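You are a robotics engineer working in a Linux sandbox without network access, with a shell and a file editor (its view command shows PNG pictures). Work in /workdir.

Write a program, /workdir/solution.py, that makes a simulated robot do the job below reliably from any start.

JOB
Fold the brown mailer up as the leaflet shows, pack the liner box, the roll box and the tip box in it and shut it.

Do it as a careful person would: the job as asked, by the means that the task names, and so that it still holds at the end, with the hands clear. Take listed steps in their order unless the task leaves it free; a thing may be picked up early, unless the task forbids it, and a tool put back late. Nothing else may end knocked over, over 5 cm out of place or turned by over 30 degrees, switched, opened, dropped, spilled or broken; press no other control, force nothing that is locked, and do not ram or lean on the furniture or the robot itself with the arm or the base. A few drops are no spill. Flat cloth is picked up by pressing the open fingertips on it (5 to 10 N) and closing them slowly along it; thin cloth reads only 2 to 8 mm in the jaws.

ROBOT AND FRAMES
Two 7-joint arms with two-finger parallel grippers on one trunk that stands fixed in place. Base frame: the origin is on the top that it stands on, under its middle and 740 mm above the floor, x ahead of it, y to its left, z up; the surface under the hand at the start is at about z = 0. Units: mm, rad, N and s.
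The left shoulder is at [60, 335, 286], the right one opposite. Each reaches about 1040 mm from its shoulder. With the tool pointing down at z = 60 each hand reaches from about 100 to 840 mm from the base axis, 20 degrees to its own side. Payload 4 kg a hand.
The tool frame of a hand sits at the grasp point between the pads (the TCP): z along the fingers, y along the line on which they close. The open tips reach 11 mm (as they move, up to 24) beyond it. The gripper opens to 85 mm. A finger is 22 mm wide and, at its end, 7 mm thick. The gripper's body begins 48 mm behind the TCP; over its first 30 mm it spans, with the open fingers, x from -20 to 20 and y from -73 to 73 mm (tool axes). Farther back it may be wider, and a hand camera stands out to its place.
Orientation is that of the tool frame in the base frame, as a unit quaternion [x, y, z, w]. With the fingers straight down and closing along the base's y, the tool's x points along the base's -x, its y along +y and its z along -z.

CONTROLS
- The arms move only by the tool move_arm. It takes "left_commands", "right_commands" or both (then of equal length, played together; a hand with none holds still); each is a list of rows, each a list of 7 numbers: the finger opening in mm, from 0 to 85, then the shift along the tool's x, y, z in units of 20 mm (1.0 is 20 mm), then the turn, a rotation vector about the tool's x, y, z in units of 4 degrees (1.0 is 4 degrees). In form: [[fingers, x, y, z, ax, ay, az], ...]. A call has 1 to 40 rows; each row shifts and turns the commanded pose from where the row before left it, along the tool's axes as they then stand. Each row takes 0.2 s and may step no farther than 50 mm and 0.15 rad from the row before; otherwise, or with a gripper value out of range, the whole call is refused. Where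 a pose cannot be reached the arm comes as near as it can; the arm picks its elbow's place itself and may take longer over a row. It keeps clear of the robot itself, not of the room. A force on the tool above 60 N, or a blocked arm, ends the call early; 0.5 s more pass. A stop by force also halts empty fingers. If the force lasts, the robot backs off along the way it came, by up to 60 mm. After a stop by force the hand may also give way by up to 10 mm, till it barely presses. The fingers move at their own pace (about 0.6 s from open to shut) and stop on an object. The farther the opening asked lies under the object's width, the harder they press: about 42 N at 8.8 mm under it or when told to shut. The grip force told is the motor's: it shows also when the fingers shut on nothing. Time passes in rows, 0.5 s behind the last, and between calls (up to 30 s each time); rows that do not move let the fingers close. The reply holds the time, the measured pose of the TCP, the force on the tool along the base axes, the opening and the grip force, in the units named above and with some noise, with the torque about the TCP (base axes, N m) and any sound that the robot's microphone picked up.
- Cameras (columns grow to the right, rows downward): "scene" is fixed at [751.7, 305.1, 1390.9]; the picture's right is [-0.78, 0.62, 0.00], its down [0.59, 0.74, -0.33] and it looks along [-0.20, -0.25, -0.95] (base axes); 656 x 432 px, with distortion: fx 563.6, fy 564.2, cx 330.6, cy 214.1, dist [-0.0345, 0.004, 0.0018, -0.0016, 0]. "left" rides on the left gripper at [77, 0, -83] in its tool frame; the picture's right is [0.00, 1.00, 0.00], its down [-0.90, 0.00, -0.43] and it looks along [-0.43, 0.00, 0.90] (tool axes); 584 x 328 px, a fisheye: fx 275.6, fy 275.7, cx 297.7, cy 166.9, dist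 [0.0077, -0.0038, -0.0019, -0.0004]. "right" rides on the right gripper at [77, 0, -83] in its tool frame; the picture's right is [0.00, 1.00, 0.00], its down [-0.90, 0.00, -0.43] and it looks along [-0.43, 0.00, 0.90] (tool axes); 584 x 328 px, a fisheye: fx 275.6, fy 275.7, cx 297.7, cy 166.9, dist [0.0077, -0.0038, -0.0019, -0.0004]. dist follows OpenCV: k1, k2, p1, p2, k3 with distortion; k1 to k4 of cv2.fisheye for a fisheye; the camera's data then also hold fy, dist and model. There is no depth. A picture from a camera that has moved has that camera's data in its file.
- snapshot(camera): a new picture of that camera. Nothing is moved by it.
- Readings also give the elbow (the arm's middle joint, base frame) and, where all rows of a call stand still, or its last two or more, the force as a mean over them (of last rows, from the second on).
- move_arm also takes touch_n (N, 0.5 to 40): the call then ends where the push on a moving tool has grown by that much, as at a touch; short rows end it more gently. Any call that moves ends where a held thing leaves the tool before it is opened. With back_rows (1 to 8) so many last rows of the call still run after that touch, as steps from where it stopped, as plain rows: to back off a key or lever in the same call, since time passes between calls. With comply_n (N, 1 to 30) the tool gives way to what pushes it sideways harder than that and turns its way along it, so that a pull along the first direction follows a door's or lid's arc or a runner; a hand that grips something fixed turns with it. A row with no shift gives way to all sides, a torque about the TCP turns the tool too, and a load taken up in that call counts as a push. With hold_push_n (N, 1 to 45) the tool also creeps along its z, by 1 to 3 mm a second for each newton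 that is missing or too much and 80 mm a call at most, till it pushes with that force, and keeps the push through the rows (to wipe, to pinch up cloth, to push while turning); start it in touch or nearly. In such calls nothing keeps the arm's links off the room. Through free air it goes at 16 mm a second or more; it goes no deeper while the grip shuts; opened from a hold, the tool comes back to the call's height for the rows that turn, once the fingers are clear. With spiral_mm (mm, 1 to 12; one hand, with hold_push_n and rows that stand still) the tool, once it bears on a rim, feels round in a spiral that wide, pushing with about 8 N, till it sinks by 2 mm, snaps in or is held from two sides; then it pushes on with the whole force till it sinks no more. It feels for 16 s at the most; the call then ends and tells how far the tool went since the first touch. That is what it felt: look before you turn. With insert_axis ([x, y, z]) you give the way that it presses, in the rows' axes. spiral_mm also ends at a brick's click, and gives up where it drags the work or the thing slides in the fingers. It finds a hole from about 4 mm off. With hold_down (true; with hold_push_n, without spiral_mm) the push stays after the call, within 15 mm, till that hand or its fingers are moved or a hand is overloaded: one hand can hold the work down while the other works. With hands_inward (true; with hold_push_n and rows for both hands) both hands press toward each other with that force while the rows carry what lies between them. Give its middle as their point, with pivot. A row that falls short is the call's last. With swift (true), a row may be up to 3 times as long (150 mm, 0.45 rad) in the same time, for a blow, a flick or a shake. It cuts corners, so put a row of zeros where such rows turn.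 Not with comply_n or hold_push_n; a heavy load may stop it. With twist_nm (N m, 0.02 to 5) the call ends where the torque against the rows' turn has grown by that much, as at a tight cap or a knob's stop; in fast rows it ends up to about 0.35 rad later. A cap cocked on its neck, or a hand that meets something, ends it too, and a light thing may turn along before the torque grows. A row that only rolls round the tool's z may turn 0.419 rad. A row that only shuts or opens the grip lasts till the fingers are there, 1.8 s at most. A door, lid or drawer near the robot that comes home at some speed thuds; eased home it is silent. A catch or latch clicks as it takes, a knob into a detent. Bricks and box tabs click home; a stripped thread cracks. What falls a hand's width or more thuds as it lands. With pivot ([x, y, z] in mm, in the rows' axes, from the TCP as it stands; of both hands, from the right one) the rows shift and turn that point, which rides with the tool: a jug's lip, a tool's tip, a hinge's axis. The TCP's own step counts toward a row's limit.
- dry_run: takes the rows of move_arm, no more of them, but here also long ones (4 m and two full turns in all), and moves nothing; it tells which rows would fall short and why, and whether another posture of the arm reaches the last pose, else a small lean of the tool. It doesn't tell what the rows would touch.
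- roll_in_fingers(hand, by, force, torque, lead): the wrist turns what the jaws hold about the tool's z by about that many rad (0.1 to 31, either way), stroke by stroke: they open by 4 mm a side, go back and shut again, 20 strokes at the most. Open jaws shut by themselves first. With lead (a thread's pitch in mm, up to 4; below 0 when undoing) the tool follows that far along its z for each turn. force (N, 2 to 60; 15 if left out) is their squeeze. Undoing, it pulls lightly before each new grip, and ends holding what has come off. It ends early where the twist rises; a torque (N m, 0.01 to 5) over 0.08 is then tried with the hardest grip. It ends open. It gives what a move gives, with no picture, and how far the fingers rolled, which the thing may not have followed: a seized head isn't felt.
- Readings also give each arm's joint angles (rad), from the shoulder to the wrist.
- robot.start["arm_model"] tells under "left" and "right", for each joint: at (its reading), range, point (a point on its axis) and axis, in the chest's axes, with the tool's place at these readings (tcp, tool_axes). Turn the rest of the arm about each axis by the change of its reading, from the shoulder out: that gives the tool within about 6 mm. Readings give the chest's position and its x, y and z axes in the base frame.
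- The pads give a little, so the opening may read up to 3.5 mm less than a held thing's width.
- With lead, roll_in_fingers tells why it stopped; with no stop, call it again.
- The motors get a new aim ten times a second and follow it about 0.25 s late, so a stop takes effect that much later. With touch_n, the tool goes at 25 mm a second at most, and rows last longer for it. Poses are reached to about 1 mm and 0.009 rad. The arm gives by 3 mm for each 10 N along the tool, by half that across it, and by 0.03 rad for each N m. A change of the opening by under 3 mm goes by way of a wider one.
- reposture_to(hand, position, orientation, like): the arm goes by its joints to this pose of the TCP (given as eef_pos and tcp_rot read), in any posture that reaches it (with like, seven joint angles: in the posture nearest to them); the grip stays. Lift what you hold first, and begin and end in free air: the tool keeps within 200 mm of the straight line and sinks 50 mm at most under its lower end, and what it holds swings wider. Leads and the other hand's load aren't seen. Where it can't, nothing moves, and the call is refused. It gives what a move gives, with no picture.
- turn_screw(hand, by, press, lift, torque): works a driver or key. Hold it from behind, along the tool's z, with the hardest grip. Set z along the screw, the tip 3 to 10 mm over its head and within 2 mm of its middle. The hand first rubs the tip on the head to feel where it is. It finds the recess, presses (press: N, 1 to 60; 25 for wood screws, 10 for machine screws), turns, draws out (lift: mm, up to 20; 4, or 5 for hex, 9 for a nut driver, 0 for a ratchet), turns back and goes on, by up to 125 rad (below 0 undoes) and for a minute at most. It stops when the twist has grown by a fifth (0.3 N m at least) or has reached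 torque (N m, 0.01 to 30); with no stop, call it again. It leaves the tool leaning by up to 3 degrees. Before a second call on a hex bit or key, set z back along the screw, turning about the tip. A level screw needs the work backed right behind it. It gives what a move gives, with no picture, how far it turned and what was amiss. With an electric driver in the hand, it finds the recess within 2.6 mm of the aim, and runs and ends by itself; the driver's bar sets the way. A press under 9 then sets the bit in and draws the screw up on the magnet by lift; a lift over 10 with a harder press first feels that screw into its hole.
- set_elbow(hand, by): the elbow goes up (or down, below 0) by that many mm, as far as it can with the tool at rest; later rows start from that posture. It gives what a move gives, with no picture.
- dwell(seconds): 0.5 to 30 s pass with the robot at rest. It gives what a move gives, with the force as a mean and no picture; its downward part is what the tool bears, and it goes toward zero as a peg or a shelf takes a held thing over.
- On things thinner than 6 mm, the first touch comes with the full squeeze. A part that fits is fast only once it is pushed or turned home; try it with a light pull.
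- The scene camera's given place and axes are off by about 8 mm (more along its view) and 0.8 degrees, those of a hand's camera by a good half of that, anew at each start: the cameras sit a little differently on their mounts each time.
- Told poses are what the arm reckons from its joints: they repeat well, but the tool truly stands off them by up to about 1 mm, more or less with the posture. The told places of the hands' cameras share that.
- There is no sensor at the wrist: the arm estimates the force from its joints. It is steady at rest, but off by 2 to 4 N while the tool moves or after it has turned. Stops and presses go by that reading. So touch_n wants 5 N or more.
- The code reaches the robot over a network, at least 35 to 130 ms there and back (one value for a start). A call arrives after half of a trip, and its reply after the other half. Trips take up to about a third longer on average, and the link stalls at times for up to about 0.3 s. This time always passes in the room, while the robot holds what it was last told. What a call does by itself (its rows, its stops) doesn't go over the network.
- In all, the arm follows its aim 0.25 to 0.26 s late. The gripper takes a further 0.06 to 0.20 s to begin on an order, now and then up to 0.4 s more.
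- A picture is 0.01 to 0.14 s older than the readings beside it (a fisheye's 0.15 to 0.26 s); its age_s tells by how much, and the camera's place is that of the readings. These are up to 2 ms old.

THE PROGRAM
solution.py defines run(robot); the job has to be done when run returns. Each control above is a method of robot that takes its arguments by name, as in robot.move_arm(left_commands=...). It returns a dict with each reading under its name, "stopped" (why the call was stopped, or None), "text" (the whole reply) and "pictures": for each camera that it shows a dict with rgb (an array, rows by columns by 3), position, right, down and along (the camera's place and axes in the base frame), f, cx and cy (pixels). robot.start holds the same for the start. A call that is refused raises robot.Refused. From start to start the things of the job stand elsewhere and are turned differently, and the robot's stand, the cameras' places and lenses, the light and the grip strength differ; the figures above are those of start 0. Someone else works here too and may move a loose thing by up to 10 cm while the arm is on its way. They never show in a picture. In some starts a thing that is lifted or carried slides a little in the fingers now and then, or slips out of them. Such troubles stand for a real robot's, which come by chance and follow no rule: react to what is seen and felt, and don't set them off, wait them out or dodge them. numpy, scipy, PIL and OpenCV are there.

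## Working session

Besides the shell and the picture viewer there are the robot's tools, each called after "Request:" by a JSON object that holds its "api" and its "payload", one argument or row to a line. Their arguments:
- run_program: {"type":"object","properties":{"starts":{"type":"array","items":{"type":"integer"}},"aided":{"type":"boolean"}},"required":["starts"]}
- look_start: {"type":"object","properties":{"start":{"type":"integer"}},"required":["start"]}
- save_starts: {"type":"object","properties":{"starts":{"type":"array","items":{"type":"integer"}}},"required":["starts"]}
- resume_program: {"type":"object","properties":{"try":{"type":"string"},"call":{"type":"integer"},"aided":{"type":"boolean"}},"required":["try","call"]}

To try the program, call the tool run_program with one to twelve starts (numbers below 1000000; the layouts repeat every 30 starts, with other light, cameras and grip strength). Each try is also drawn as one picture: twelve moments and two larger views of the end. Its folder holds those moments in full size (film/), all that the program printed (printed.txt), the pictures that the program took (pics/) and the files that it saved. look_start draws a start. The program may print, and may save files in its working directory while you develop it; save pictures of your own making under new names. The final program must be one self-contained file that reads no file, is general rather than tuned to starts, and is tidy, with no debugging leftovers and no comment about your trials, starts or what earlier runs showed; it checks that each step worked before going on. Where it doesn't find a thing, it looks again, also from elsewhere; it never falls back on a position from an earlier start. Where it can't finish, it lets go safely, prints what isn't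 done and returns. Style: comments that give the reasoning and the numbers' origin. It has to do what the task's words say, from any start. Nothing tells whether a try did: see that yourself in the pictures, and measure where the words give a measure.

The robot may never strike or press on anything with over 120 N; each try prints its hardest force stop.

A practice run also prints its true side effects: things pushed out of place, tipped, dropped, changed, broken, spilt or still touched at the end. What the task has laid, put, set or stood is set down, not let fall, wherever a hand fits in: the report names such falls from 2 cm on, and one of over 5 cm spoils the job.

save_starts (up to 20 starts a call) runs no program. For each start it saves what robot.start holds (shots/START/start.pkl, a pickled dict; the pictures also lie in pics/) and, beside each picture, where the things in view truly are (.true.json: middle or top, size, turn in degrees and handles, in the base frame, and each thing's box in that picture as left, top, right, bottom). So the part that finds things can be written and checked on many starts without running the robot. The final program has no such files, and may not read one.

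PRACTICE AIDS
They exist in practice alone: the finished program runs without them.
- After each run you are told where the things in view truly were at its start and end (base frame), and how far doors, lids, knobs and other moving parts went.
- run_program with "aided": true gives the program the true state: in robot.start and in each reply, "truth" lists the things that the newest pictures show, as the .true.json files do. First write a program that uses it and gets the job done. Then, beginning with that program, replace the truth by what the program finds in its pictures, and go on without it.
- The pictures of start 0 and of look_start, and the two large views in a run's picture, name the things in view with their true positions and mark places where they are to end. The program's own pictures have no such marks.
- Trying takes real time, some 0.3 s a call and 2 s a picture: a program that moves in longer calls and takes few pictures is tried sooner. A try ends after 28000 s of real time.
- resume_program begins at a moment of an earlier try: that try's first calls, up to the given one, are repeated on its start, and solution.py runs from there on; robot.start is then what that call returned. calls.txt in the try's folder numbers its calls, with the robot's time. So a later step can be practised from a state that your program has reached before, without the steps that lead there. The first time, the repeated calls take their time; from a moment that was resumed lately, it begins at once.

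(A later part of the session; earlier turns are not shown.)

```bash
    return 8 if name == 'liner box' else 4


def pick(bench, name):
    """Take a box across its width.  Gives the hand."""
    arms, width = bench.arms, BOXES[name][1]
    hand, azimuth = hover_over(bench, name)
    x, y, _ = bench.boxes[name].origin
    R = reaching(hand, (x, y, 8), azimuth)[0].R
    # A leaning hand stays higher by as much as its lower finger dips.
    grip = tip_at((x, y, max(grip_height(name), 2.5 + 30 * abs(R[2, 1]) + 11 * abs(R[2, 0]))), R, width)
    arms.go(hand, grip.opened(width + 26).shifted(0, 0, 18))
    if arms.go(hand, grip.opened(width + 26), step=5, touch_n=10):
        raise Trouble(f'a finger came down on the {name}')
    # 6 mm under the width squeezes with some 22 N: ample, and the carton keeps its shape.
    arms.go(hand, *[grip.opened(width - 6)] * 4)
    if not width - 4 < arms.gap(hand) < width + 4:
        raise Trouble(f'missed the {name}')
    arms.held[hand] = width
    arms.go(hand, arms.pose(hand).shifted(0, 0, 30), step=15)
    return hand


def set_down(bench, hand, pose, play):
    """Lower the box to where `pose` would have it, till it touches, and open the fingers by `play`."""
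    arms = bench.arms
    arms.go(hand, pose.shifted(0, 0, 14), step=15)
    arms.feel(hand, 0, 0, -19, newtons=5)
    width = arms.held.pop(hand)
    arms.go(hand, *[arms.pose(hand).opened(width + play)] * 3)


def parking_place(bench, name, hand, taken):
    """The nearest free place for a box that is surely on the table and that the hand reaches upright."""
    points = Plan.points()
    free = Plan.cover([cv2.convexHull(np.array(bench.footholds, np.float32)[:, :2])[:, 0]]) & (1 - taken)
    others = Plan.cover([box_corners(other, frame, (8, 30))[:4] for other, frame in bench.boxes.items() if other != name])
    reach = norm(points[..., :2] - SHOULDER[hand][:2])
    usable = (reach > REACH[0]) & (reach < REACH[1] - 20) & (points[..., 0] > 30) & (norm(points) > 150)
    for shoulder in SHOULDER.values():
        usable &= norm(points[..., :2] - shoulder[:2]) > 135
    best, place = np.inf, None
    for yaw in range(0, 180, 15):
        body, with_fingers = (Plan.stamp([box_corners(name, Frame(yaw=yaw), margin)[:4]], 16) for margin in ((3, 3), (3, 8)))
        fits = usable & (cv2.erode(free, body) > 0) & (cv2.dilate(others, with_fingers) == 0)
        # Near the trunk's own half of the table the mast is in the hand's way; outward is better.
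        cost = np.where(fits, norm(points - bench.boxes[name].origin), np.inf)
        if cost.min() < best:
            best, place = cost.min(), Frame(*points.reshape(-1, 3)[cost.argmin(), :2], yaw)
    return place


def park(bench, name, taken):
    """Move a box out of the room that the blank will sweep."""
    arms, width = bench.arms, BOXES[name][1]
    hand = pick(bench, name)
    place = parking_place(bench, name, hand, taken)
    if place is None:
        raise GiveUp(f'there is no free place for the {name}')
    bench.boxes[name] = place
    azimuth = next(azimuth for which, azimuth in choose_grip(bench, name) if which == hand)
    arms.go(hand, *way_to(bench, hand, place.origin, azimuth, width - 6))
    pose = tip_at(place.out((0, 0, grip_height(name))), upright(azimuth), width)
    set_down(bench, hand, pose.opened(width - 6), 14)
    arms.go(hand, arms.pose(hand).shifted(0, 0, HOVER))


def pack(bench, name):
    """Put a box in its place in the mailer."""
    arms, width = bench.arms, BOXES[name][1]
    hand = pick(bench, name)
    x, y, z, azimuth, tilt = PLACES[name]
    if azimuth == 0 and hand == 'left':
        azimuth = 180
    frame = bench.mailer.frame
    arms.go(hand, *way_to(bench, hand, frame.out((x, -50, 0)), frame.yaw + azimuth, width - 6))
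    arms.frame = frame
    pose = tip_at((x, y, z + grip_height(name)), lean(tilt, 0, azimuth), width).opened(width - 6)
    arms.go(hand, pose.raised(OVER_RIM + 12), step=20)
    set_down(bench, hand, pose, 6)
    out = arms.pose(hand).shifted(*(-90 * pose.R[:, 2]))
    arms.go(hand, out, out.shifted(0, -30, 25), step=20)

E
cat > src/7_folds.py <<'E'

# --------------------------------------------------------------- the folds
#
# A crease springs back to about 0.63 of how far it was bent (less 7 degrees),
# and most of that set comes within 10 s.  So a fold that has to stand at 90 is
# bent to about 150 and held there.  A flat panel gives no hold from above: a
# fingertip is pressed against its edge, and friction carries the edge up while
# the other hand keeps the blank from sliding.

SET_TIME = 10


def feel_edge(arms, hand, inward, overhang=.3):
    """From 6 above the table beside a panel, feel for the table and then for the panel's edge.  Gives the tip there.

    Beyond the table's edge the tip goes to height `overhang` instead.
    """
    if arms.feel(hand, 0, 0, -10):
        arms.go(hand, arms.pose(hand).shifted(0, 0, .3))
    else:
        arms.go(hand, arms.pose(hand).shifted(0, 0, overhang - arms.pose(hand).tip[2]))
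    if not arms.feel(hand, *(17 * vec(*inward))):
        raise Trouble("felt no card's edge")
    return arms.pose(hand).tip


def hold_base(arms, hand, x, y, R):
    """Press the base on the table with 40 N, which resists some 20 N of sideways push."""
    arms.travel({hand: tip_over(x, y, 6, R)}, 130)
    arms.press(hand, 40)


def fold_front(bench, attempt):
    """The left hand raises the front wall, beside its thumb notch; the right one leans out of its way."""
    arms = bench.arms
    edge = vec(0, -130, 0)

    def at(angle, radius, tilt=15, off=-1.5):
        """The finger's side at that radius from the crease, the wall standing at that angle."""
        y = edge[1] + WALL - radius * cosd(angle) + off * sind(angle)
        z = edge[2] + HALF_CARD + radius * sind(angle) + off * cosd(angle)
        return tip_at((-30, y, z), lean(0, -tilt, 90), 0, (11, 0, 0))

    arms.travel({'right': tip_over(-10, 12, 6, lean(10, 42, 180)), 'left': at(0, 80, 0).shifted(0, 0, 6)}, 120)
    arms.press('right', 40)
    if bench.mailer.angles['front'] < 20:
        edge = feel_edge(arms, 'left', (0, 1, 0)) + (0, 11, 0)
        # Aimed 11 inside the edge, the arm's give presses on it with some 13 N; the blank creeps a little.
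        arms.go('left', *[at(0, 60, 0, -1.2)] * 3, step=3)
        creep = arms.tip('left')[1] + 10 - edge[1]
        arms.go('left', *[at(angle, 60 + angle / 60, 0, -1.2) for angle in range(4, 61, 8)])
        # Let go, the wall rests at about 28 degrees, and the finger gets under it.
        arms.go('left', at(60, 80, 0), at(40, 90, 8), at(8, 85), step=15)
        edge[1] += creep
    arms.go('left', at(20, 58), *[at(angle, 55) for angle in range(30, 155, 12)], *[at(155, 55)] * 3, step=15)
    arms.wait(SET_TIME)
    arms.go('left', *[at(angle, 55) for angle in range(145, 50, -12)], at(60, 100), step=20)
    arms.let_go('right')
    arms.go('right', arms.pose('right').shifted(0, 20, 55))


def fold_back(bench, attempt):
    """The right hand lifts the lid by the far edge of its wing, gets under it and raises the back wall."""
    arms = bench.arms
    # The wing's far edge, near its crease, and that edge's normal.
    corner, normal = vec(103, 232.7, 0), vec(.316, .949, 0)
    square = upright(heading(normal))

    def at(x, y, z, to_x, to_y):
        return tip_at((x, y, z), lean(to_x, to_y, 90), 0, (-11, 0, 0))

    def under_lid(angle, radius, tilt):
        return at(106, HALF_WIDTH + radius * cosd(angle), HALF_CARD + radius * sind(angle), 18, tilt)

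    def on_wall(angle, radius=55, tilt=32):
        return at(45, HALF_WIDTH + radius * cosd(angle) + HALF_CARD * sind(angle),
                  HALF_CARD + radius * sind(angle) - HALF_CARD * cosd(angle), 10, tilt)

    lifted = bench.mailer.angles['back'] + max(bench.mailer.angles['lid'], 0) > 15
    start = at(106, 330, 12, 18, 22) if lifted else tip_at(corner + 9 * normal + (0, 0, 6), square, 0, (-11, 0, 0))
    arms.travel({'left': tip_over(45, -20, 6, lean(-10, -15, -90)), 'right': start}, 300 if lifted else 130)
    arms.press('left', 40)
    if not lifted:
        # A lid that overhangs the table droops a little.
        edge = feel_edge(arms, 'right', -normal, (-3, .3, -7)[attempt % 3]) - 11 * normal

        def lifting(angle, preload=8):
            arm = turn((1, 0, 0), angle) @ (vec(0, 102.6, -1.2) - preload * normal)
            return tip_at(edge - (0, 102.6, -1.2) + arm, square, 0, (-11, 0, 0))

        arms.go('right', *[lifting(0)] * 3, step=3)
        arms.go('right', *[lifting(angle) for angle in range(3, 46, 6)])
        arms.go('right', lifting(45, -10), at(106, 248, 35, 10, 12), step=15)
    arms.go('right', at(106, 245, 12, 18, 22), under_lid(6, 170, 22), under_lid(15, 165, 24), under_lid(28, 162, 28),
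            under_lid(40, 158, 32), under_lid(52, 152, 37), step=15)
    # The tip slides down the lid's outside to the back wall, leaning the way it goes so as not to catch in a crease.
    arms.go('right', at(106, 152, 119, -8, 37), at(50, 152, 118, -8, 37), step=15)
    arms.go('right', at(45, 141, 70, 10, 37), at(45, 130, 28, 10, 37), at(45, 124, 17, 10, 37), on_wall(24, 62, 37),
            on_wall(35, 61, 37), on_wall(48, 58, 37), on_wall(62, 55, 37), step=10)
    arms.go('right', *map(on_wall, (76, 88, 100, 112, 124, 136, 147, 160, 160, 160)), step=15)
    arms.wait(SET_TIME)
    away = on_wall(75).shifted(0, 90, 30)
    arms.go('right', *map(on_wall, range(150, 70, -12)), away, away.shifted(170, 50, 30), step=20)
    arms.let_go('left')


# An ear's lower edge runs 2 mm over the flat side wall and jams on it if the
# wall it hangs on is tipped.  So the finger pushes low at first, leaning away.
# Per step: the ear's angle, the contact's distance from its crease and height, the hand's lean outward and to +Y.
EAR_STROKES = {
    'back ear': ((0, 50, 20, 31, -7), (25, 50, 23, 28, -7), (50, 47, 28, 22, -9), (80, 44, 30, 15, -9),
                 (110, 42, 30, 12, -7), (135, 42, 30, 10, -7), (155, 42, 30, 10, -10)),
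    'front ear': ((0, 48, 12, -9, -13), (25, 48, 15, -3, -13), (50, 46, 24, 4, -10), (80, 42, 28, 10, -3),
                  (110, 42, 28, 12, 2), (135, 42, 28, 12, 4), (153, 42, 28, 12, 5)),
}


def fold_ears(bench, side):
    """Swing both ears of one side in, while the other hand holds the base."""
    arms, hand = bench.arms, HAND[side]
    hold_base(arms, OTHER[hand], -side * 37, 0, lean(-side, 0, -90))
    for ear, end in (('back ear', 1), ('front ear', -1)):
        if bench.mailer.angles[ear, side] > 70:
            continue
        # At the back the hand comes in under the wing, with its camera outward.
        azimuth = 90 - 90 * side if end > 0 else -90
        x, y, z, to_x, to_y = (146, 112, 22, 32, -10) if end > 0 else (140, -114, 11, -10, -13)
        behind = tip_at((side * x, y, z), lean(side * to_x, to_y, azimuth))
        stroke = []
        for angle, radius, height, to_x, to_y in EAR_STROKES[ear]:
            R = turn((1, 0, 0), end * (89 if angle < 30 else 87)) @ turn((0, 1, 0), -side * angle)
            point = vec(side * 95, end * HALF_WIDTH, HALF_CARD) + R @ (side * radius, end * height, -HALF_CARD)
            stroke.append(tip_against(point, -R[:, 2], lean(side * to_x, to_y, azimuth)))
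        arms.go(hand, *arms.over(hand, behind.shifted(side * 45, 0, 10) if end > 0 else behind, 110), behind)
        arms.go(hand, behind.shifted(0, -end * 21, 0), *stroke[:3], step=10)
        arms.go(hand, *stroke[3:], stroke[-1], step=15)
        arms.wait(SET_TIME)
        arms.go(hand, *stroke[5:2:-1], stroke[3].shifted(side * 25, 0, 0), stroke[3].shifted(side * 45, 0, 70), step=25)
    arms.let_go(OTHER[hand])


def square_walls(arms, side):
    """Push the lid, with the back wall, and then the front wall upright.

    A side wall only rolls over the ears if these stand at 86 degrees or more.
    Creases keep any angle within some 7 degrees of their rest, and a lid bent
    forward once no longer weighs the back wall down.
    """
    hand = HAND[side]

    def behind_lid(y, z):
        return tip_at((side * 70, y, z), upright(-90), 0, (11, 0, 0))

    def about_foot(angle):
        return behind_lid(HALF_WIDTH + 215 * cosd(angle), 215 * sind(angle))

    def about_rim(angle):
        return behind_lid(56.5 + 150 * cosd(angle) + HALF_CARD * sind(angle), RIM + 150 * sind(angle))

    def before_wall(y, z=50):
        return tip_at((side * 75, y, z), lean(side * 8, -3, -90), 0, (-11, 0, 0))

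    arms.go(hand, *arms.over(hand, about_foot(33).shifted(side * 150, 0, 0), 300), about_foot(33))
    arms.go(hand, *map(about_foot, range(39, 82, 7)), *map(about_rim, (90, 100, 108, 116, 116)), step=15)
    above = about_rim(65).shifted(0, 0, 70)
    arms.go(hand, *map(about_rim, (100, 85, 65)), above, above.shifted(side * 130, -100, 0))
    arms.travel({hand: before_wall(-100)}, 110)
    arms.go(hand, before_wall(-60), before_wall(-60), before_wall(-80), step=10)
    arms.go(hand, before_wall(-80, 110))


def fold_side(bench, side):
    """Raise a side wall and roll it in over the ears till its tabs click.  The hand stays pressing on it."""
    arms, hand = bench.arms, HAND[side]

    def at(x, z, tilt, gap=0):
        """The back of the inner finger at (x, z); when open, the inner pad's face is `gap` short of the other."""
        return tip_at((side * x, -6, z), lean(side * tilt, 0, -90), gap, (0, side * (gap / 2 + 7), 0))

    def pads(outer, inner):
        """The two pads' tips at these (x, z)."""
        span, (x, z) = vec(*outer) - inner, (vec(*outer) + inner) / 2
        return tip_at((side * x, -6, z), lean(-side * heading(span), 0, -90), float(norm(span)))

    def on_outer_wall(angle, radius, tilt=35):
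        return at(HALF_LENGTH + radius * cosd(angle), HALF_CARD + radius * sind(angle), tilt)

    def astride(y, z, tilt):
        return tip_at((side * 95, y, z), lean(0, -tilt, -90), 7)

    arms.travel({hand: at(256, 6, 0)}, 110)
    x, _, z = feel_edge(arms, hand, (-side, 0, 0))

    def lifting(angle, radius=66):
        """The inner wall's crease is 73 inside the felt edge; 7 of preload make some 9 N."""
        return at(side * x - 7 - 73 + radius * cosd(angle) + 1.2 * sind(angle),
                  z + HALF_CARD + radius * sind(angle) - 1.2 * cosd(angle), 0)

    arms.go(hand, *[lifting(0)] * 3, step=3)
    arms.go(hand, *map(lifting, range(4, 69, 8)))
    # The inner wall now rests at about 28 degrees: get under it and raise the outer wall by it.
    arms.go(hand, lifting(68, 85), at(240, 70, 5), at(258, 30, 12), at(255, 10, 15), at(230, 12, 15), at(215, 24, 20),
            at(200, 36, 24), at(186, 48, 28), on_outer_wall(38, 100, 32), on_outer_wall(50, 100),
            on_outer_wall(62, 100), on_outer_wall(74, 102), on_outer_wall(85, 105), step=15)
    # The inner finger stays on the inner wall while the outer one opens down behind the outer wall ...
    arms.go(hand, *[at(107, 106, 35, gap) for gap in (10, 20, 30, 40, 50, 60, 70, 70, 70)])
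    arms.go(hand, at(90, 110, 35, 70), at(72, 110, 35, 70), pads((117, 65), (60, 105)), step=10)
    # ... and then sweeps the inner wall down against it.
    arms.go(hand, *(pads(outer, inner) for outer, inner in (
        ((112, 58), (53, 92)), ((107, 52), (49, 79)), ((104, 46), (49, 66)), ((102, 42), (53, 55)),
        ((101, 38), (60, 45)), ((101, 35), (69, 38)), ((100.5, 33), (78, 33)), ((100.5, 32), (84, 32)),
        ((100.5, 32), (84, 32)), *[((100, 32), (89, 32))] * 3)))
    # The wall's top is still aslant.  Leaning along the wall, the hand presses it down with its knuckles.
    clicks = arms.clicks
    arms.go(hand, astride(-6, 32, 0), astride(-6, 32, 0), astride(8, 26, 10), astride(20, 18, 20), astride(20, 18, 20))
    for newtons in (35, 44):
        arms.press(hand, newtons)
        if arms.clicks > clicks:
            break
    else:
        raise Trouble('the side wall did not click')
    latched = {('outer wall', side): 90, ('wall top', side): 90, ('inner wall', side): 90,
               ('front ear', side): 90, ('back ear', side): 90}
    bench.mailer.angles.update(latched)
    bench.mailer.fixed.update(latched)


def leave_side(arms, side):
    hand = HAND[side]
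    arms.let_go(hand, 30)
    arms.go(hand, tip_at((side * 95, -10, 115), lean(0, -10, -90), 30))


# With the walls up, the lid's place is given by its elevation: 0 when shut, 90 upright.

def on_lid(elevation, along):
    """(y, z) in the lid's middle plane, that far from its crease."""
    return vec(HALF_WIDTH, RIM) + along * vec(-cosd(elevation), sind(elevation))


def on_tuck(elevation, fold, along):
    """(y, z) in the tuck flap's middle plane, that far from its crease, with the flap folded by that angle."""
    return on_lid(elevation, LID_LENGTH) + along * vec(-cosd(elevation - fold), sind(elevation - fold))


def tuck_grip(side, elevation, fold, gap, back=0):
    """The fingers over the tuck flap from its free edge, their tips 16 short of its crease."""
    R = lean(0, elevation - fold - 90, 90 - 90 * side)
    y, z = on_tuck(elevation, fold, 16 + back)
    return Pose(vec(side * 32, y - .5, z) - 24 * R[:, 2], R, gap)


def grip_tuck(bench, side):
    """Pinch the tuck flap with the lid leaning back at 103 degrees, which leaves room for the other hand."""
    arms, hand = bench.arms, HAND[side]
    arms.go(hand, *arms.over(hand, tuck_grip(side, 103, 0, 85, 70), 300), tuck_grip(side, 103, 0, 85))
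    arms.go(hand, *[tuck_grip(side, 103, 0, gap) for gap in (60, 40, 20, 8, 0, 0)])
    if arms.gap(hand) < 1.2:
        raise Trouble('missed the tuck flap')


# Per step: the wing's angle and the hand's lean outward and to +Y.
WING_STROKE = ((-25, 22, 22), (0, 22, 22), (20, 22, 18), (45, 22, 10), (70, 22, 2), (95, 22, -4),
               (120, 20, -9), (140, 16, -12), (160, 10, -13))


def fold_wing(bench, side):
    """Fold one wing in.  The lid's crease is the weaker, so the other hand holds the lid and presses the mailer down by it."""
    arms, hand = bench.arms, HAND[side]
    grip_tuck(bench, -side)
    arms.press(OTHER[hand], 16, tuck_grip(-side, 103, 0, 0).R[:, 2])
    outward, inside = vec(side, 0, 0), vec(0, -sind(103), -cosd(103))
    stroke = []
    for angle, to_x, to_y in WING_STROKE:
        normal = outward * sind(angle) - inside * cosd(angle)
        point = vec(side * 87, *on_lid(103, 60)) + 45 * (outward * cosd(angle) + inside * sind(angle))
        stroke.append(tip_against(point + HALF_CARD * normal, normal, lean(side * to_x, to_y, -90)))
    beside = stroke[0].shifted(side * 75, 0, 0)
    arms.go(hand, *arms.over(hand, beside.shifted(0, -130, 0), 160), beside, stroke[0])
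    arms.go(hand, *stroke[1:4], step=10)
    arms.go(hand, *stroke[4:], stroke[-1], step=12)
    arms.wait(SET_TIME)
    arms.go(hand, *stroke[7:3:-1], stroke[4].shifted(side * 25, 0, 0), stroke[4].shifted(side * 70, -50, 30), step=20)
    arms.let_go(OTHER[hand], 40)
    arms.go(OTHER[hand], tuck_grip(-side, 103, 0, 40, 75))


def fold_tuck(bench, attempt):
    """Bend the tuck flap forward with the right hand, the lid giving way backward; the left holds the side wall."""
    arms = bench.arms

    def astride(z, gap):
        return tip_at((-94.7, -22, z), lean(0, -22, -90), gap)

    arms.travel({'left': astride(85, 28).shifted(0, -10, 0)}, 130)
    arms.go('left', astride(48, 28), *[astride(48, 3)] * 3, step=15)
    arms.press('left', 20)
    grip_tuck(bench, 1)
    arms.go('right', *[tuck_grip(1, *angles, 0) for angles in
                       ((105, 12), (110, 25), (116, 38), (122, 52), (128, 68), (133, 84), (135, 100), (135, 100))], step=10)
    arms.wait(SET_TIME)
    arms.go('right', *[tuck_grip(1, *angles, 0) for angles in ((130, 85), (118, 70), (104, 58))], step=15)
    arms.go('right', *[tuck_grip(1, 104, 58, gap) for gap in (10, 25, 40)], tuck_grip(1, 104, 58, 40, 70), step=20)
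    arms.let_go('left', 28)
    arms.go('left', astride(100, 28).shifted(0, -20, 0))


def shut_lid(bench, attempt):
    """Bring the lid down between the open fingers: one on the lid, one bending the tuck flap in behind the front wall."""
    arms = bench.arms

    def outside(elevation):
        return HALF_CARD * vec(sind(elevation), cosd(elevation))

    def pushing(elevation, short, slope, gap):
        """The rear pad on the lid, that far short of the tuck's crease, the pads' line rising toward it at `slope`."""
        pad = on_lid(elevation, LID_LENGTH - short) + outside(elevation)
        return tip_at((25, *(pad - gap / 2 * vec(cosd(slope), sind(slope)))), lean(0, -slope, 0), gap)

    def bending(elevation, fold, short, along):
        """The same, with the front pad on the tuck flap."""
        span = (on_lid(elevation, LID_LENGTH - short) + outside(elevation)
                - on_tuck(elevation, fold, along) - outside(elevation - fold))
        return pushing(elevation, short, heading(span), float(norm(span)))

    # The left hand holds the mailer by the outer edge of its wall's top, out of the lid's way.
    arms.travel({'left': tip_at((-103, -35, 82), lean(-22, -3, 180))}, 130)
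    arms.press('left', 25)
    start = pushing(112, 12, -15, 85)
    arms.go('right', *arms.over('right', start.shifted(0, 0, 80), 270), start)
    arms.go('right', pushing(100, 16, -15, 85), pushing(85, 20, -15, 85), pushing(70, 20, -15, 85),
            pushing(55, 18, -22, 85), pushing(46, 15, -25, 80), *[pushing(46, 15, -25, 58)] * 2, step=15)
    # The flap clears the front wall only when bent to 106..113 degrees; at 113 it meets the wings.
    arms.go('right', bending(45, 55, 15, 48), bending(44, 70, 22, 48), bending(42, 85, 32, 48), bending(40, 100, 40, 47),
            *[bending(38, 113, 46, 46)] * 2, step=6)
    arms.go('right', bending(33, 113, 46, 46), bending(28, 112, 46, 43), step=4)
    arms.go('right', bending(24, 106, 46, 34), pushing(21, 46, 5, 60), pushing(14, 45, -8, 70), pushing(7, 40, -10, 70), step=6)
    arms.go('right', pushing(2, 40, -10, 70), pushing(-1, 40, -10, 70), step=3)
    # Only friction holds the lid shut; resting here lets its crease relax.
    arms.wait(SET_TIME)
    arms.go('right', pushing(-1, 40, -10, 70).shifted(0, 0, 40), step=10)
    arms.let_go('left')

E
cat > src/8_job.py <<'E'

# ------------------------------------------------------------------ the job

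def recover(bench):
    """Let go of everything gently: a box is set down where it is, a pinch opened, a push ended."""
    arms = bench.arms
    for hand in HANDS:
        try:
            if hand in arms.held:
                arms.feel(hand, 0, 0, -arms.tip(hand)[2], newtons=5)
                arms.go(hand, *[arms.pose(hand).opened(arms.held.pop(hand) + 8)] * 3)
            elif arms.gap(hand) > 1.2:
                arms.let_go(hand, min(85, arms.gap(hand) + 20))
            elif hand in arms.pressing:
                arms.let_go(hand)
            pose = arms.pose(hand)
            arms.go(hand, pose.shifted(*(-70 * pose.R[:, 2])), step=15)
        except Trouble as trouble:
            print(f'While letting go: {trouble}')


def until(bench, what, step, done, tries=3):
    """Do a step, and again if `done` then finds that it did not work."""
    for attempt in range(tries):
        try:
            step(attempt)
        except Trouble as trouble:
            print(f'{what}: {trouble}')
            recover(bench)
        if done():
            return
    raise GiveUp(f'{what}: no success in {tries} tries')


def fold_until(bench, what, step, folds, least):
    """Fold till the pictures show the angles in `least`; `folds` is as for Bench.watch."""
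    def done():
        bench.watch(folds)
        return all(bench.mailer.angles[name] >= angle for name, angle in least.items())

    until(bench, what, step, done)


def place_blank(bench):
    """Clear the blank's way of boxes, and slide and turn it to the workplace."""
    mailer = bench.mailer
    bench.arms.unwind()
    bench.survey(BOXES, blank=True)
    # The table surely lies under the arms' feet, the blank's base and the boxes, and so between them.
    bench.footholds = [shoulder + 45 * vec(cosd(a), sind(a), 0) for shoulder in SHOULDER.values() for a in range(0, 360, 45)]
    bench.footholds += [vec(-40, 0, 0), *flat_outlines(mailer.frame)[0], *(frame.origin for frame in bench.boxes.values())]

    def in_the_way(direction):
        room = swept_room(slide_path(mailer.frame, direction))
        return [name for name, frame in bench.boxes.items() if np.any(Plan.cover([box_corners(name, frame)[:4]]) & room)]

    direction = min((1, -1), key=lambda d: 70 * len(in_the_way(d)) + d * (WORKPLACE.yaw - mailer.frame.yaw) % 360)

    def step(attempt):
        path = slide_path(mailer.frame, direction)
        if not in_the_way(direction):
            return slide_blank(bench, path)
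        for name in in_the_way(direction):
            park(bench, name, cv2.dilate(swept_room(path), disc(2)))

    def done():
        bench.watch()
        return norm(mailer.frame.origin - WORKPLACE.origin) < 10 and abs(wrap(mailer.frame.yaw - WORKPLACE.yaw)) < 3

    until(bench, 'Turning the blank', step, done, tries=9)


def raise_front(bench):
    ears = {('front ear', side): (-20, -40, 8) for side in HAND}
    fold_until(bench, 'Front wall', lambda attempt: fold_front(bench, attempt), {'front': (86, 0, 104), **ears}, {'front': 68})


def raise_back(bench):
    folds = {'back': (78, 0, 96), 'lid': (-28, -48, 40), **{('back ear', side): (-16, -40, 8) for side in HAND}}
    fold_until(bench, 'Back wall', lambda attempt: fold_back(bench, attempt), folds, {'back': 62})


def swing_ears(bench):
    for side in HAND:
        ears = [('back ear', side), ('front ear', side)]
        fold_until(bench, 'Ears', lambda attempt: fold_ears(bench, side),
                   dict.fromkeys(ears, (87, -32, 96)), dict.fromkeys(ears, 65))


def roll_sides(bench):
    """The left wall, held by the base; then the right one, held by the left wall, as the hands would meet inside."""
    arms, mailer = bench.arms, bench.mailer
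    hold_base(arms, 'right', 37, -3, lean(1, -17, -90))
    square_walls(arms, -1)
    fold_side(bench, -1)
    mailer.angles.update(front=90, back=90, lid=-3)
    arms.let_go('right')
    bench.watch({'lid': (-3, -32, 24)}, hands=('right',))
    fold_side(bench, 1)
    mailer.angles.update(front=90, back=90)
    mailer.fixed.update(('front', 'back'))
    for side in HAND:
        leave_side(arms, side)
    bench.watch({'lid': (-3, -32, 24)})


def pack_boxes(bench):
    for name, (x, y, z, *_) in PLACES.items():
        def done():
            hand = min(HANDS, key=lambda hand: norm(bench.arms.aim[hand].p - bench.mailer.frame.origin))
            view = bench.watch(hands=(hand,))[0]
            places = [bench.mailer.frame.into(frame.origin) for _, frame in find_box(name, view, bench.mailer.mounts[hand], z)]
            return any(norm(place - (x, y, 0)) < 25 for place in places)

        until(bench, f'Packing the {name}', lambda attempt: pack(bench, name), done, tries=4)
    bench.watch()


def fold_wings(bench):
    for side in HAND:
        fold_until(bench, 'Wings', lambda attempt: fold_wing(bench, side),
                   {('wing', side): (94, -8, 104), 'lid': (-8, -32, 24)}, {('wing', side): 80})


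def bend_tuck(bench):
    fold_until(bench, 'Tuck flap', lambda attempt: fold_tuck(bench, attempt),
               {'tuck': (58, 0, 80), 'lid': (-10, -32, 24)}, {'tuck': 35})


def close_lid(bench):
    fold_until(bench, 'Lid', lambda attempt: shut_lid(bench, attempt),
               {'lid': (90, 0, 90), 'tuck': (90, 42, 106)}, {'lid': 85})


STEPS = (('turn the blank', place_blank), ('raise the front wall', raise_front), ('raise the back wall', raise_back),
         ('fold the ears in', swing_ears), ('roll the side walls in', roll_sides), ('pack the boxes', pack_boxes),
         ('fold the wings', fold_wings), ('fold the tuck flap', bend_tuck), ('shut the lid', close_lid))


def run(robot):
    bench = Bench(robot)
    for number, (_, step) in enumerate(STEPS):
        try:
            step(bench)
        except (GiveUp, Trouble) as reason:
            recover(bench)
            print(f'Stopped: {reason}.  Not done: ' + ', '.join(name for name, _ in STEPS[number:]) + '.')
            return
    print('The mailer is folded, packed and shut.')
E
cat > dev.py <<'E'

# ================= dev tail
import time as _t, pickle as _pk, glob as _gl, traceback as _tb, sys as _sy
np.set_printoptions(precision=1,suppress=True,linewidth=200)
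_log=open('log.txt','w'); _T={}; _A={}; _N=[0]; _B=[None]; _t0=_t.time()
def log(*a):
    _log.write(' '.join(str(x) for x in a)+'\n'); _log.flush()
print=log
def _short(n):
    w=n.replace('brown mailer','').split(); return ''.join(x[0] for x in w).upper() if len(w)>1 else w[0]
_KEY={'FW':'front','BW':'back','lid':'lid','TF':'tuck',**{c+k:(n,s) for c,s in(('R',1),('L',-1)) for k,n in(('FE','front ear'),('BE','back ear'),('LW','wing'),('OW','outer wall'),('WT','wall top'),('IW','inner wall'))}}
def _truth(reply):
    o=''
    for t in reply.get('truth',[]):
        _T[t['name']]=t
        if 'now' in t:
            k=_short(t['name'])
            if abs(_A.get(k,0)-t['now'])>=1.5: o+=f"{k} {t['now']:.0f} "; _A[k]=t['now']
    return o
def _merr(f):
    if 'brown mailer' not in _T or f is None: return ''
    m=_T['brown mailer']; d=f.into(vec(*m['centre'])); return f"M[{d[0]:.0f} {d[1]:.0f} y{wrap(m['yaw']-f.yaw):.0f}"+(f" t{m['tilt']}]" if m['tilt'] else ']')
_call=Arms.call
def call(s,control,**k):
    r=_call(s,control,**k); _N[0]+=1; o=f'#{_N[0]}'; ch=_truth(r)
    fr=_sy._getframe(1)
    while fr.f_code.co_name in('play','move','go','feel','travel','press','wait','view','let_go'): fr=fr.f_back
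    if control=='move_arm':
        for h in HANDS:
            if h+'_commands' in k:
                o+=f" {h[0].upper()}{np.round(s.tip(h)).astype(int)} F{np.round(vec(*r[h+'_contact_force'])@s.frame.R).astype(int)}"+(f' g{s.gap(h):.0f}' if .6<s.gap(h)<84 else '')
    ex=[l for l in r['text'].split('\n') if not l.startswith(('t:','left_','right_','chest','hardest','stops so')) and 'as much as was asked' not in l and control!='snapshot']
    if control!='snapshot' or ch: log(o,fr.f_code.co_name if control!='dwell' else 'dwell','|',_merr(_B[0].mailer.frame),ch,'TEXT '+' '.join(ex)[:200] if ex else '')
    return r
Arms.call=call
_can=Arms.can_reach
def can_reach(s,p):
    real=s.robot
    class R:
        Refused=real.Refused
        def dry_run(_,**k):
            r=real.dry_run(**k)
            if 'every row is in reach' not in r['text']: log('   DRY',r['text'][:260].replace('\n',' '))
            return r
    s.robot=R()
    try: return _can(s,p)
    finally: s.robot=real
Arms.can_reach=can_reach
_fit=Mailer.fit
def fit(s,views,free=(),*a,**k):
    q=_fit(s,views,free,*a,**k); inv={v:k for k,v in _KEY.items()}
    log(f'FIT {q:.2f} at {s.frame.origin[:2]} {wrap(s.frame.yaw):.1f} true-est',_merr(s.frame),' '.join(f"{inv[n]} {s.angles[n]:.0f}"+(f"/{_A.get(inv[n],0):.0f}" if _T else '') for n in free))
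    _pk.dump((s.frame.origin,s.frame.yaw,s.angles,s.mounts,free,dict(_A),_T.get('brown mailer'),[(v.camera,v.picture) for v in views]),open(f'fit{_N[0]:03d}.pkl','wb'))
    return q
Mailer.fit=fit
def _wrapbox(f):
    def g(bench,name,*a):
        r=f(bench,name,*a); b=bench.boxes[name]; t=_T.get(name)
        log(f.__name__,name,r,b.origin[:2],f'{b.yaw:.0f}',*(['err',b.origin[:2]-t['centre'][:2],f"{wrap(b.yaw-t['yaw'],180):.0f}"] if t and f.__name__!='pack' else [bench.mailer.frame.into(vec(*t['centre'])),t['yaw'],t['tilt']] if t else []))
        return r
    return g
hover_over=_wrapbox(hover_over); park=_wrapbox(park); pack=_wrapbox(pack)
def _state(b):
    m,a=b.mailer,b.arms; F=lambda f:(f.origin[0],f.origin[1],f.yaw)
    return dict(n=_N[0],frame=F(m.frame),angles=m.angles,fixed=m.fixed,mounts=m.mounts,boxes={k:F(f) for k,f in b.boxes.items()},aim={h:tuple(p) for h,p in a.aim.items()},foot=b.footholds,A=_A)
def dev(robot,first=0,last=99,src=None):
    b=Bench(robot); _B[0]=b; _truth(robot.start)
    if src:
        S=_pk.load(open(_gl.glob(f'/workdir/runs/{src}/state{first}.pkl')[0],'rb')); m=b.mailer
        m.frame=Frame(*S['frame']); m.angles,m.fixed,m.mounts=S['angles'],S['fixed'],S['mounts']; b.boxes={k:Frame(*f) for k,f in S['boxes'].items()}
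        b.arms.aim={h:Pose(*p) for h,p in S['aim'].items()}; b.arms.frame=m.frame; b.footholds=S['foot']; _N[0]=S['n']; _A.update(S['A'])
    for i,(name,step) in enumerate(STEPS):
        if not first<=i<=last: continue
        log(f'=== {i} {name} after call {_N[0]} wall {_t.time()-_t0:.0f}')
        try: step(b)
        except Exception as e:
            log('ABORT',repr(e),'' if isinstance(e,(GiveUp,Trouble)) else _tb.format_exc()[-900:]); return
        _pk.dump(_state(b),open(f'state{i+1}.pkl','wb'))
    log(f'END call {_N[0]} wall {_t.time()-_t0:.0f}',{k:round(v) for k,v in _A.items()})
E
cat > tv.py <<'E'
import glob,pickle,json,time,sys
exec(''.join(open(f).read() for f in sorted(glob.glob('/workdir/src/*.py'))))
from vis import load
np.set_printoptions(precision=1,suppress=True,linewidth=200)
def truth(n):
    T={}
    for c in('scene','left','right'):
        for t in json.load(open(f'shots/{n}/pics/000_{c}.true.json'))['things']: T[t['name']]=t
    return T
def draw(m,v,k=1):
    im=np.ascontiguousarray(np.asarray(v.picture['rgb'],np.uint8)[:,:,::-1]); im=cv2.resize(im,None,fx=k,fy=k,interpolation=cv2.INTER_CUBIC)
    p=m.pixels(v,m.frame,m.angles); i,nn,at,f=outline_offsets(v,p,3); q=p.reshape(-1,2)[i]
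    for a,b,ok in zip(q,at,f): cv2.circle(im,tuple(np.round((a+.5)*k-.5).astype(int).tolist()),1,(0,255,0) if ok and norm(a-b)<2 else (0,0,255),-1)
    return im
E
cat > t3.py <<'E'
exec(open('tv.py').read())
class B: pass
for n in range(30):
    T=truth(n); F=lambda k:Frame(*T[k]['centre'][:2],T[k]['yaw']); b=B(); b.mailer=Mailer(); m=b.mailer; m.frame=F('brown mailer'); b.boxes={k:F(k) for k in BOXES}; t0=time.time()
    b.footholds=[s+45*vec(cosd(a),sind(a),0) for s in SHOULDER.values() for a in range(0,360,45)]+[vec(-40,0,0),*flat_outlines(m.frame)[0],*(f.origin for f in b.boxes.values())]
    def way(d):
        room=swept_room(slide_path(m.frame,d)); return [k for k,f in b.boxes.items() if np.any(Plan.cover([box_corners(k,f)[:4]])&room)]
    d=min((1,-1),key=lambda d:70*len(way(d))+d*(WORKPLACE.yaw-m.frame.yaw)%360); o=f'{n} dir{d}'
    path=slide_path(m.frame,d)
    for k in way(d):
        h,az=choose_grip(b,k)[0]; p=parking_place(b,k,h,cv2.dilate(swept_room(path),disc(2))); o+=f' {k[0]}:{h[0]}'+(f'({p.origin[0]:.0f},{p.origin[1]:.0f},{p.yaw})' if p else ' NONE')
        if p: b.boxes[k]=p
    o+=' |'
    for i in range(5):
        S=cage_strokes(slide_path(m.frame,d))
        if not S: o+=' STUCK'; break
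        fr,g=S[0]; m.frame=fr[-1]; o+=f" {g['right'][0][:2]}{'f'*(g['left'][1]+g['right'][1])}->{m.frame.yaw:.0f} l{max(cage_pose(h,f,*g[h])[1] for h in HANDS for f in fr)}"
        if norm(m.frame.origin-WORKPLACE.origin)<1: break
    o+=' | '+' '.join(f"{k[0]}:{choose_grip(b,k)[0][0][0]}{reaching(choose_grip(b,k)[0][0],b.boxes[k].origin,0)[1]}" for k in BOXES)
    print(o,f'{time.time()-t0:.1f}s')
E
python t3.py
```

```text
Traceback (most recent call last):
  File "/workdir/t3.py", line 11, in <module>
    h,az=choose_grip(b,k)[0]; p=parking_place(b,k,h,cv2.dilate(swept_room(path),disc(2))); o+=f' {k[0]}:{h[0]}'+(f'({p.origin[0]:.0f},{p.origin[1]:.0f},{p.yaw})' if p else ' NONE')
                                ~~~~~~~~~~~~~^^^^^^^^^^^^^^^^^^^^^^^^^^^^^^^^^^^^^^^^^^^^
  File "<string>", line 989, in parking_place
cv2.error: OpenCV(4.12.0) /io/opencv/modules/imgproc/src/convhull.cpp:143: error: (-215:Assertion failed) total >= 0 && (depth == CV_32F || depth == CV_32S) in function 'convexHull'
```

```bash
cd /workdir; ls; wc -l src/*.py dev.py; cat mk; cat lg
```

```text
c1.py
chk.py
dev.py
geo.py
geo0.py
lay.py
lg
lib0.py
lib1.py
mk
mont.py
pics
runs
shots
solution.py
src
st.py
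stages.py
stages_039.py
start0
t1.py
t2.py
t3.py
tab.py
tv.py
v
vis.py
  156 src/1_geometry.py
  117 src/2_model.py
  220 src/3_vision.py
  195 src/4_arms.py
  161 src/5_look.py
  187 src/6_boxes.py
  343 src/7_folds.py
  149 src/8_job.py
   79 dev.py
 1607 total
#!/bin/bash
cd /workdir
if [ -n "$1" ]; then cat src/*.py dev.py $1 > solution.py; else cat src/*.py > solution.py; fi
python -c "import ast;ast.parse(open('/workdir/solution.py').read())"
#!/bin/bash
cat $(ls -d /workdir/runs/* | tail -1)/log.txt | sed -E 's/ +/ /g; s/\[ /[/g; s/ \]/]/g; s/\([lr] F[^)]*\)//; s/ t0 / /' | grep -v '^| *$'
```

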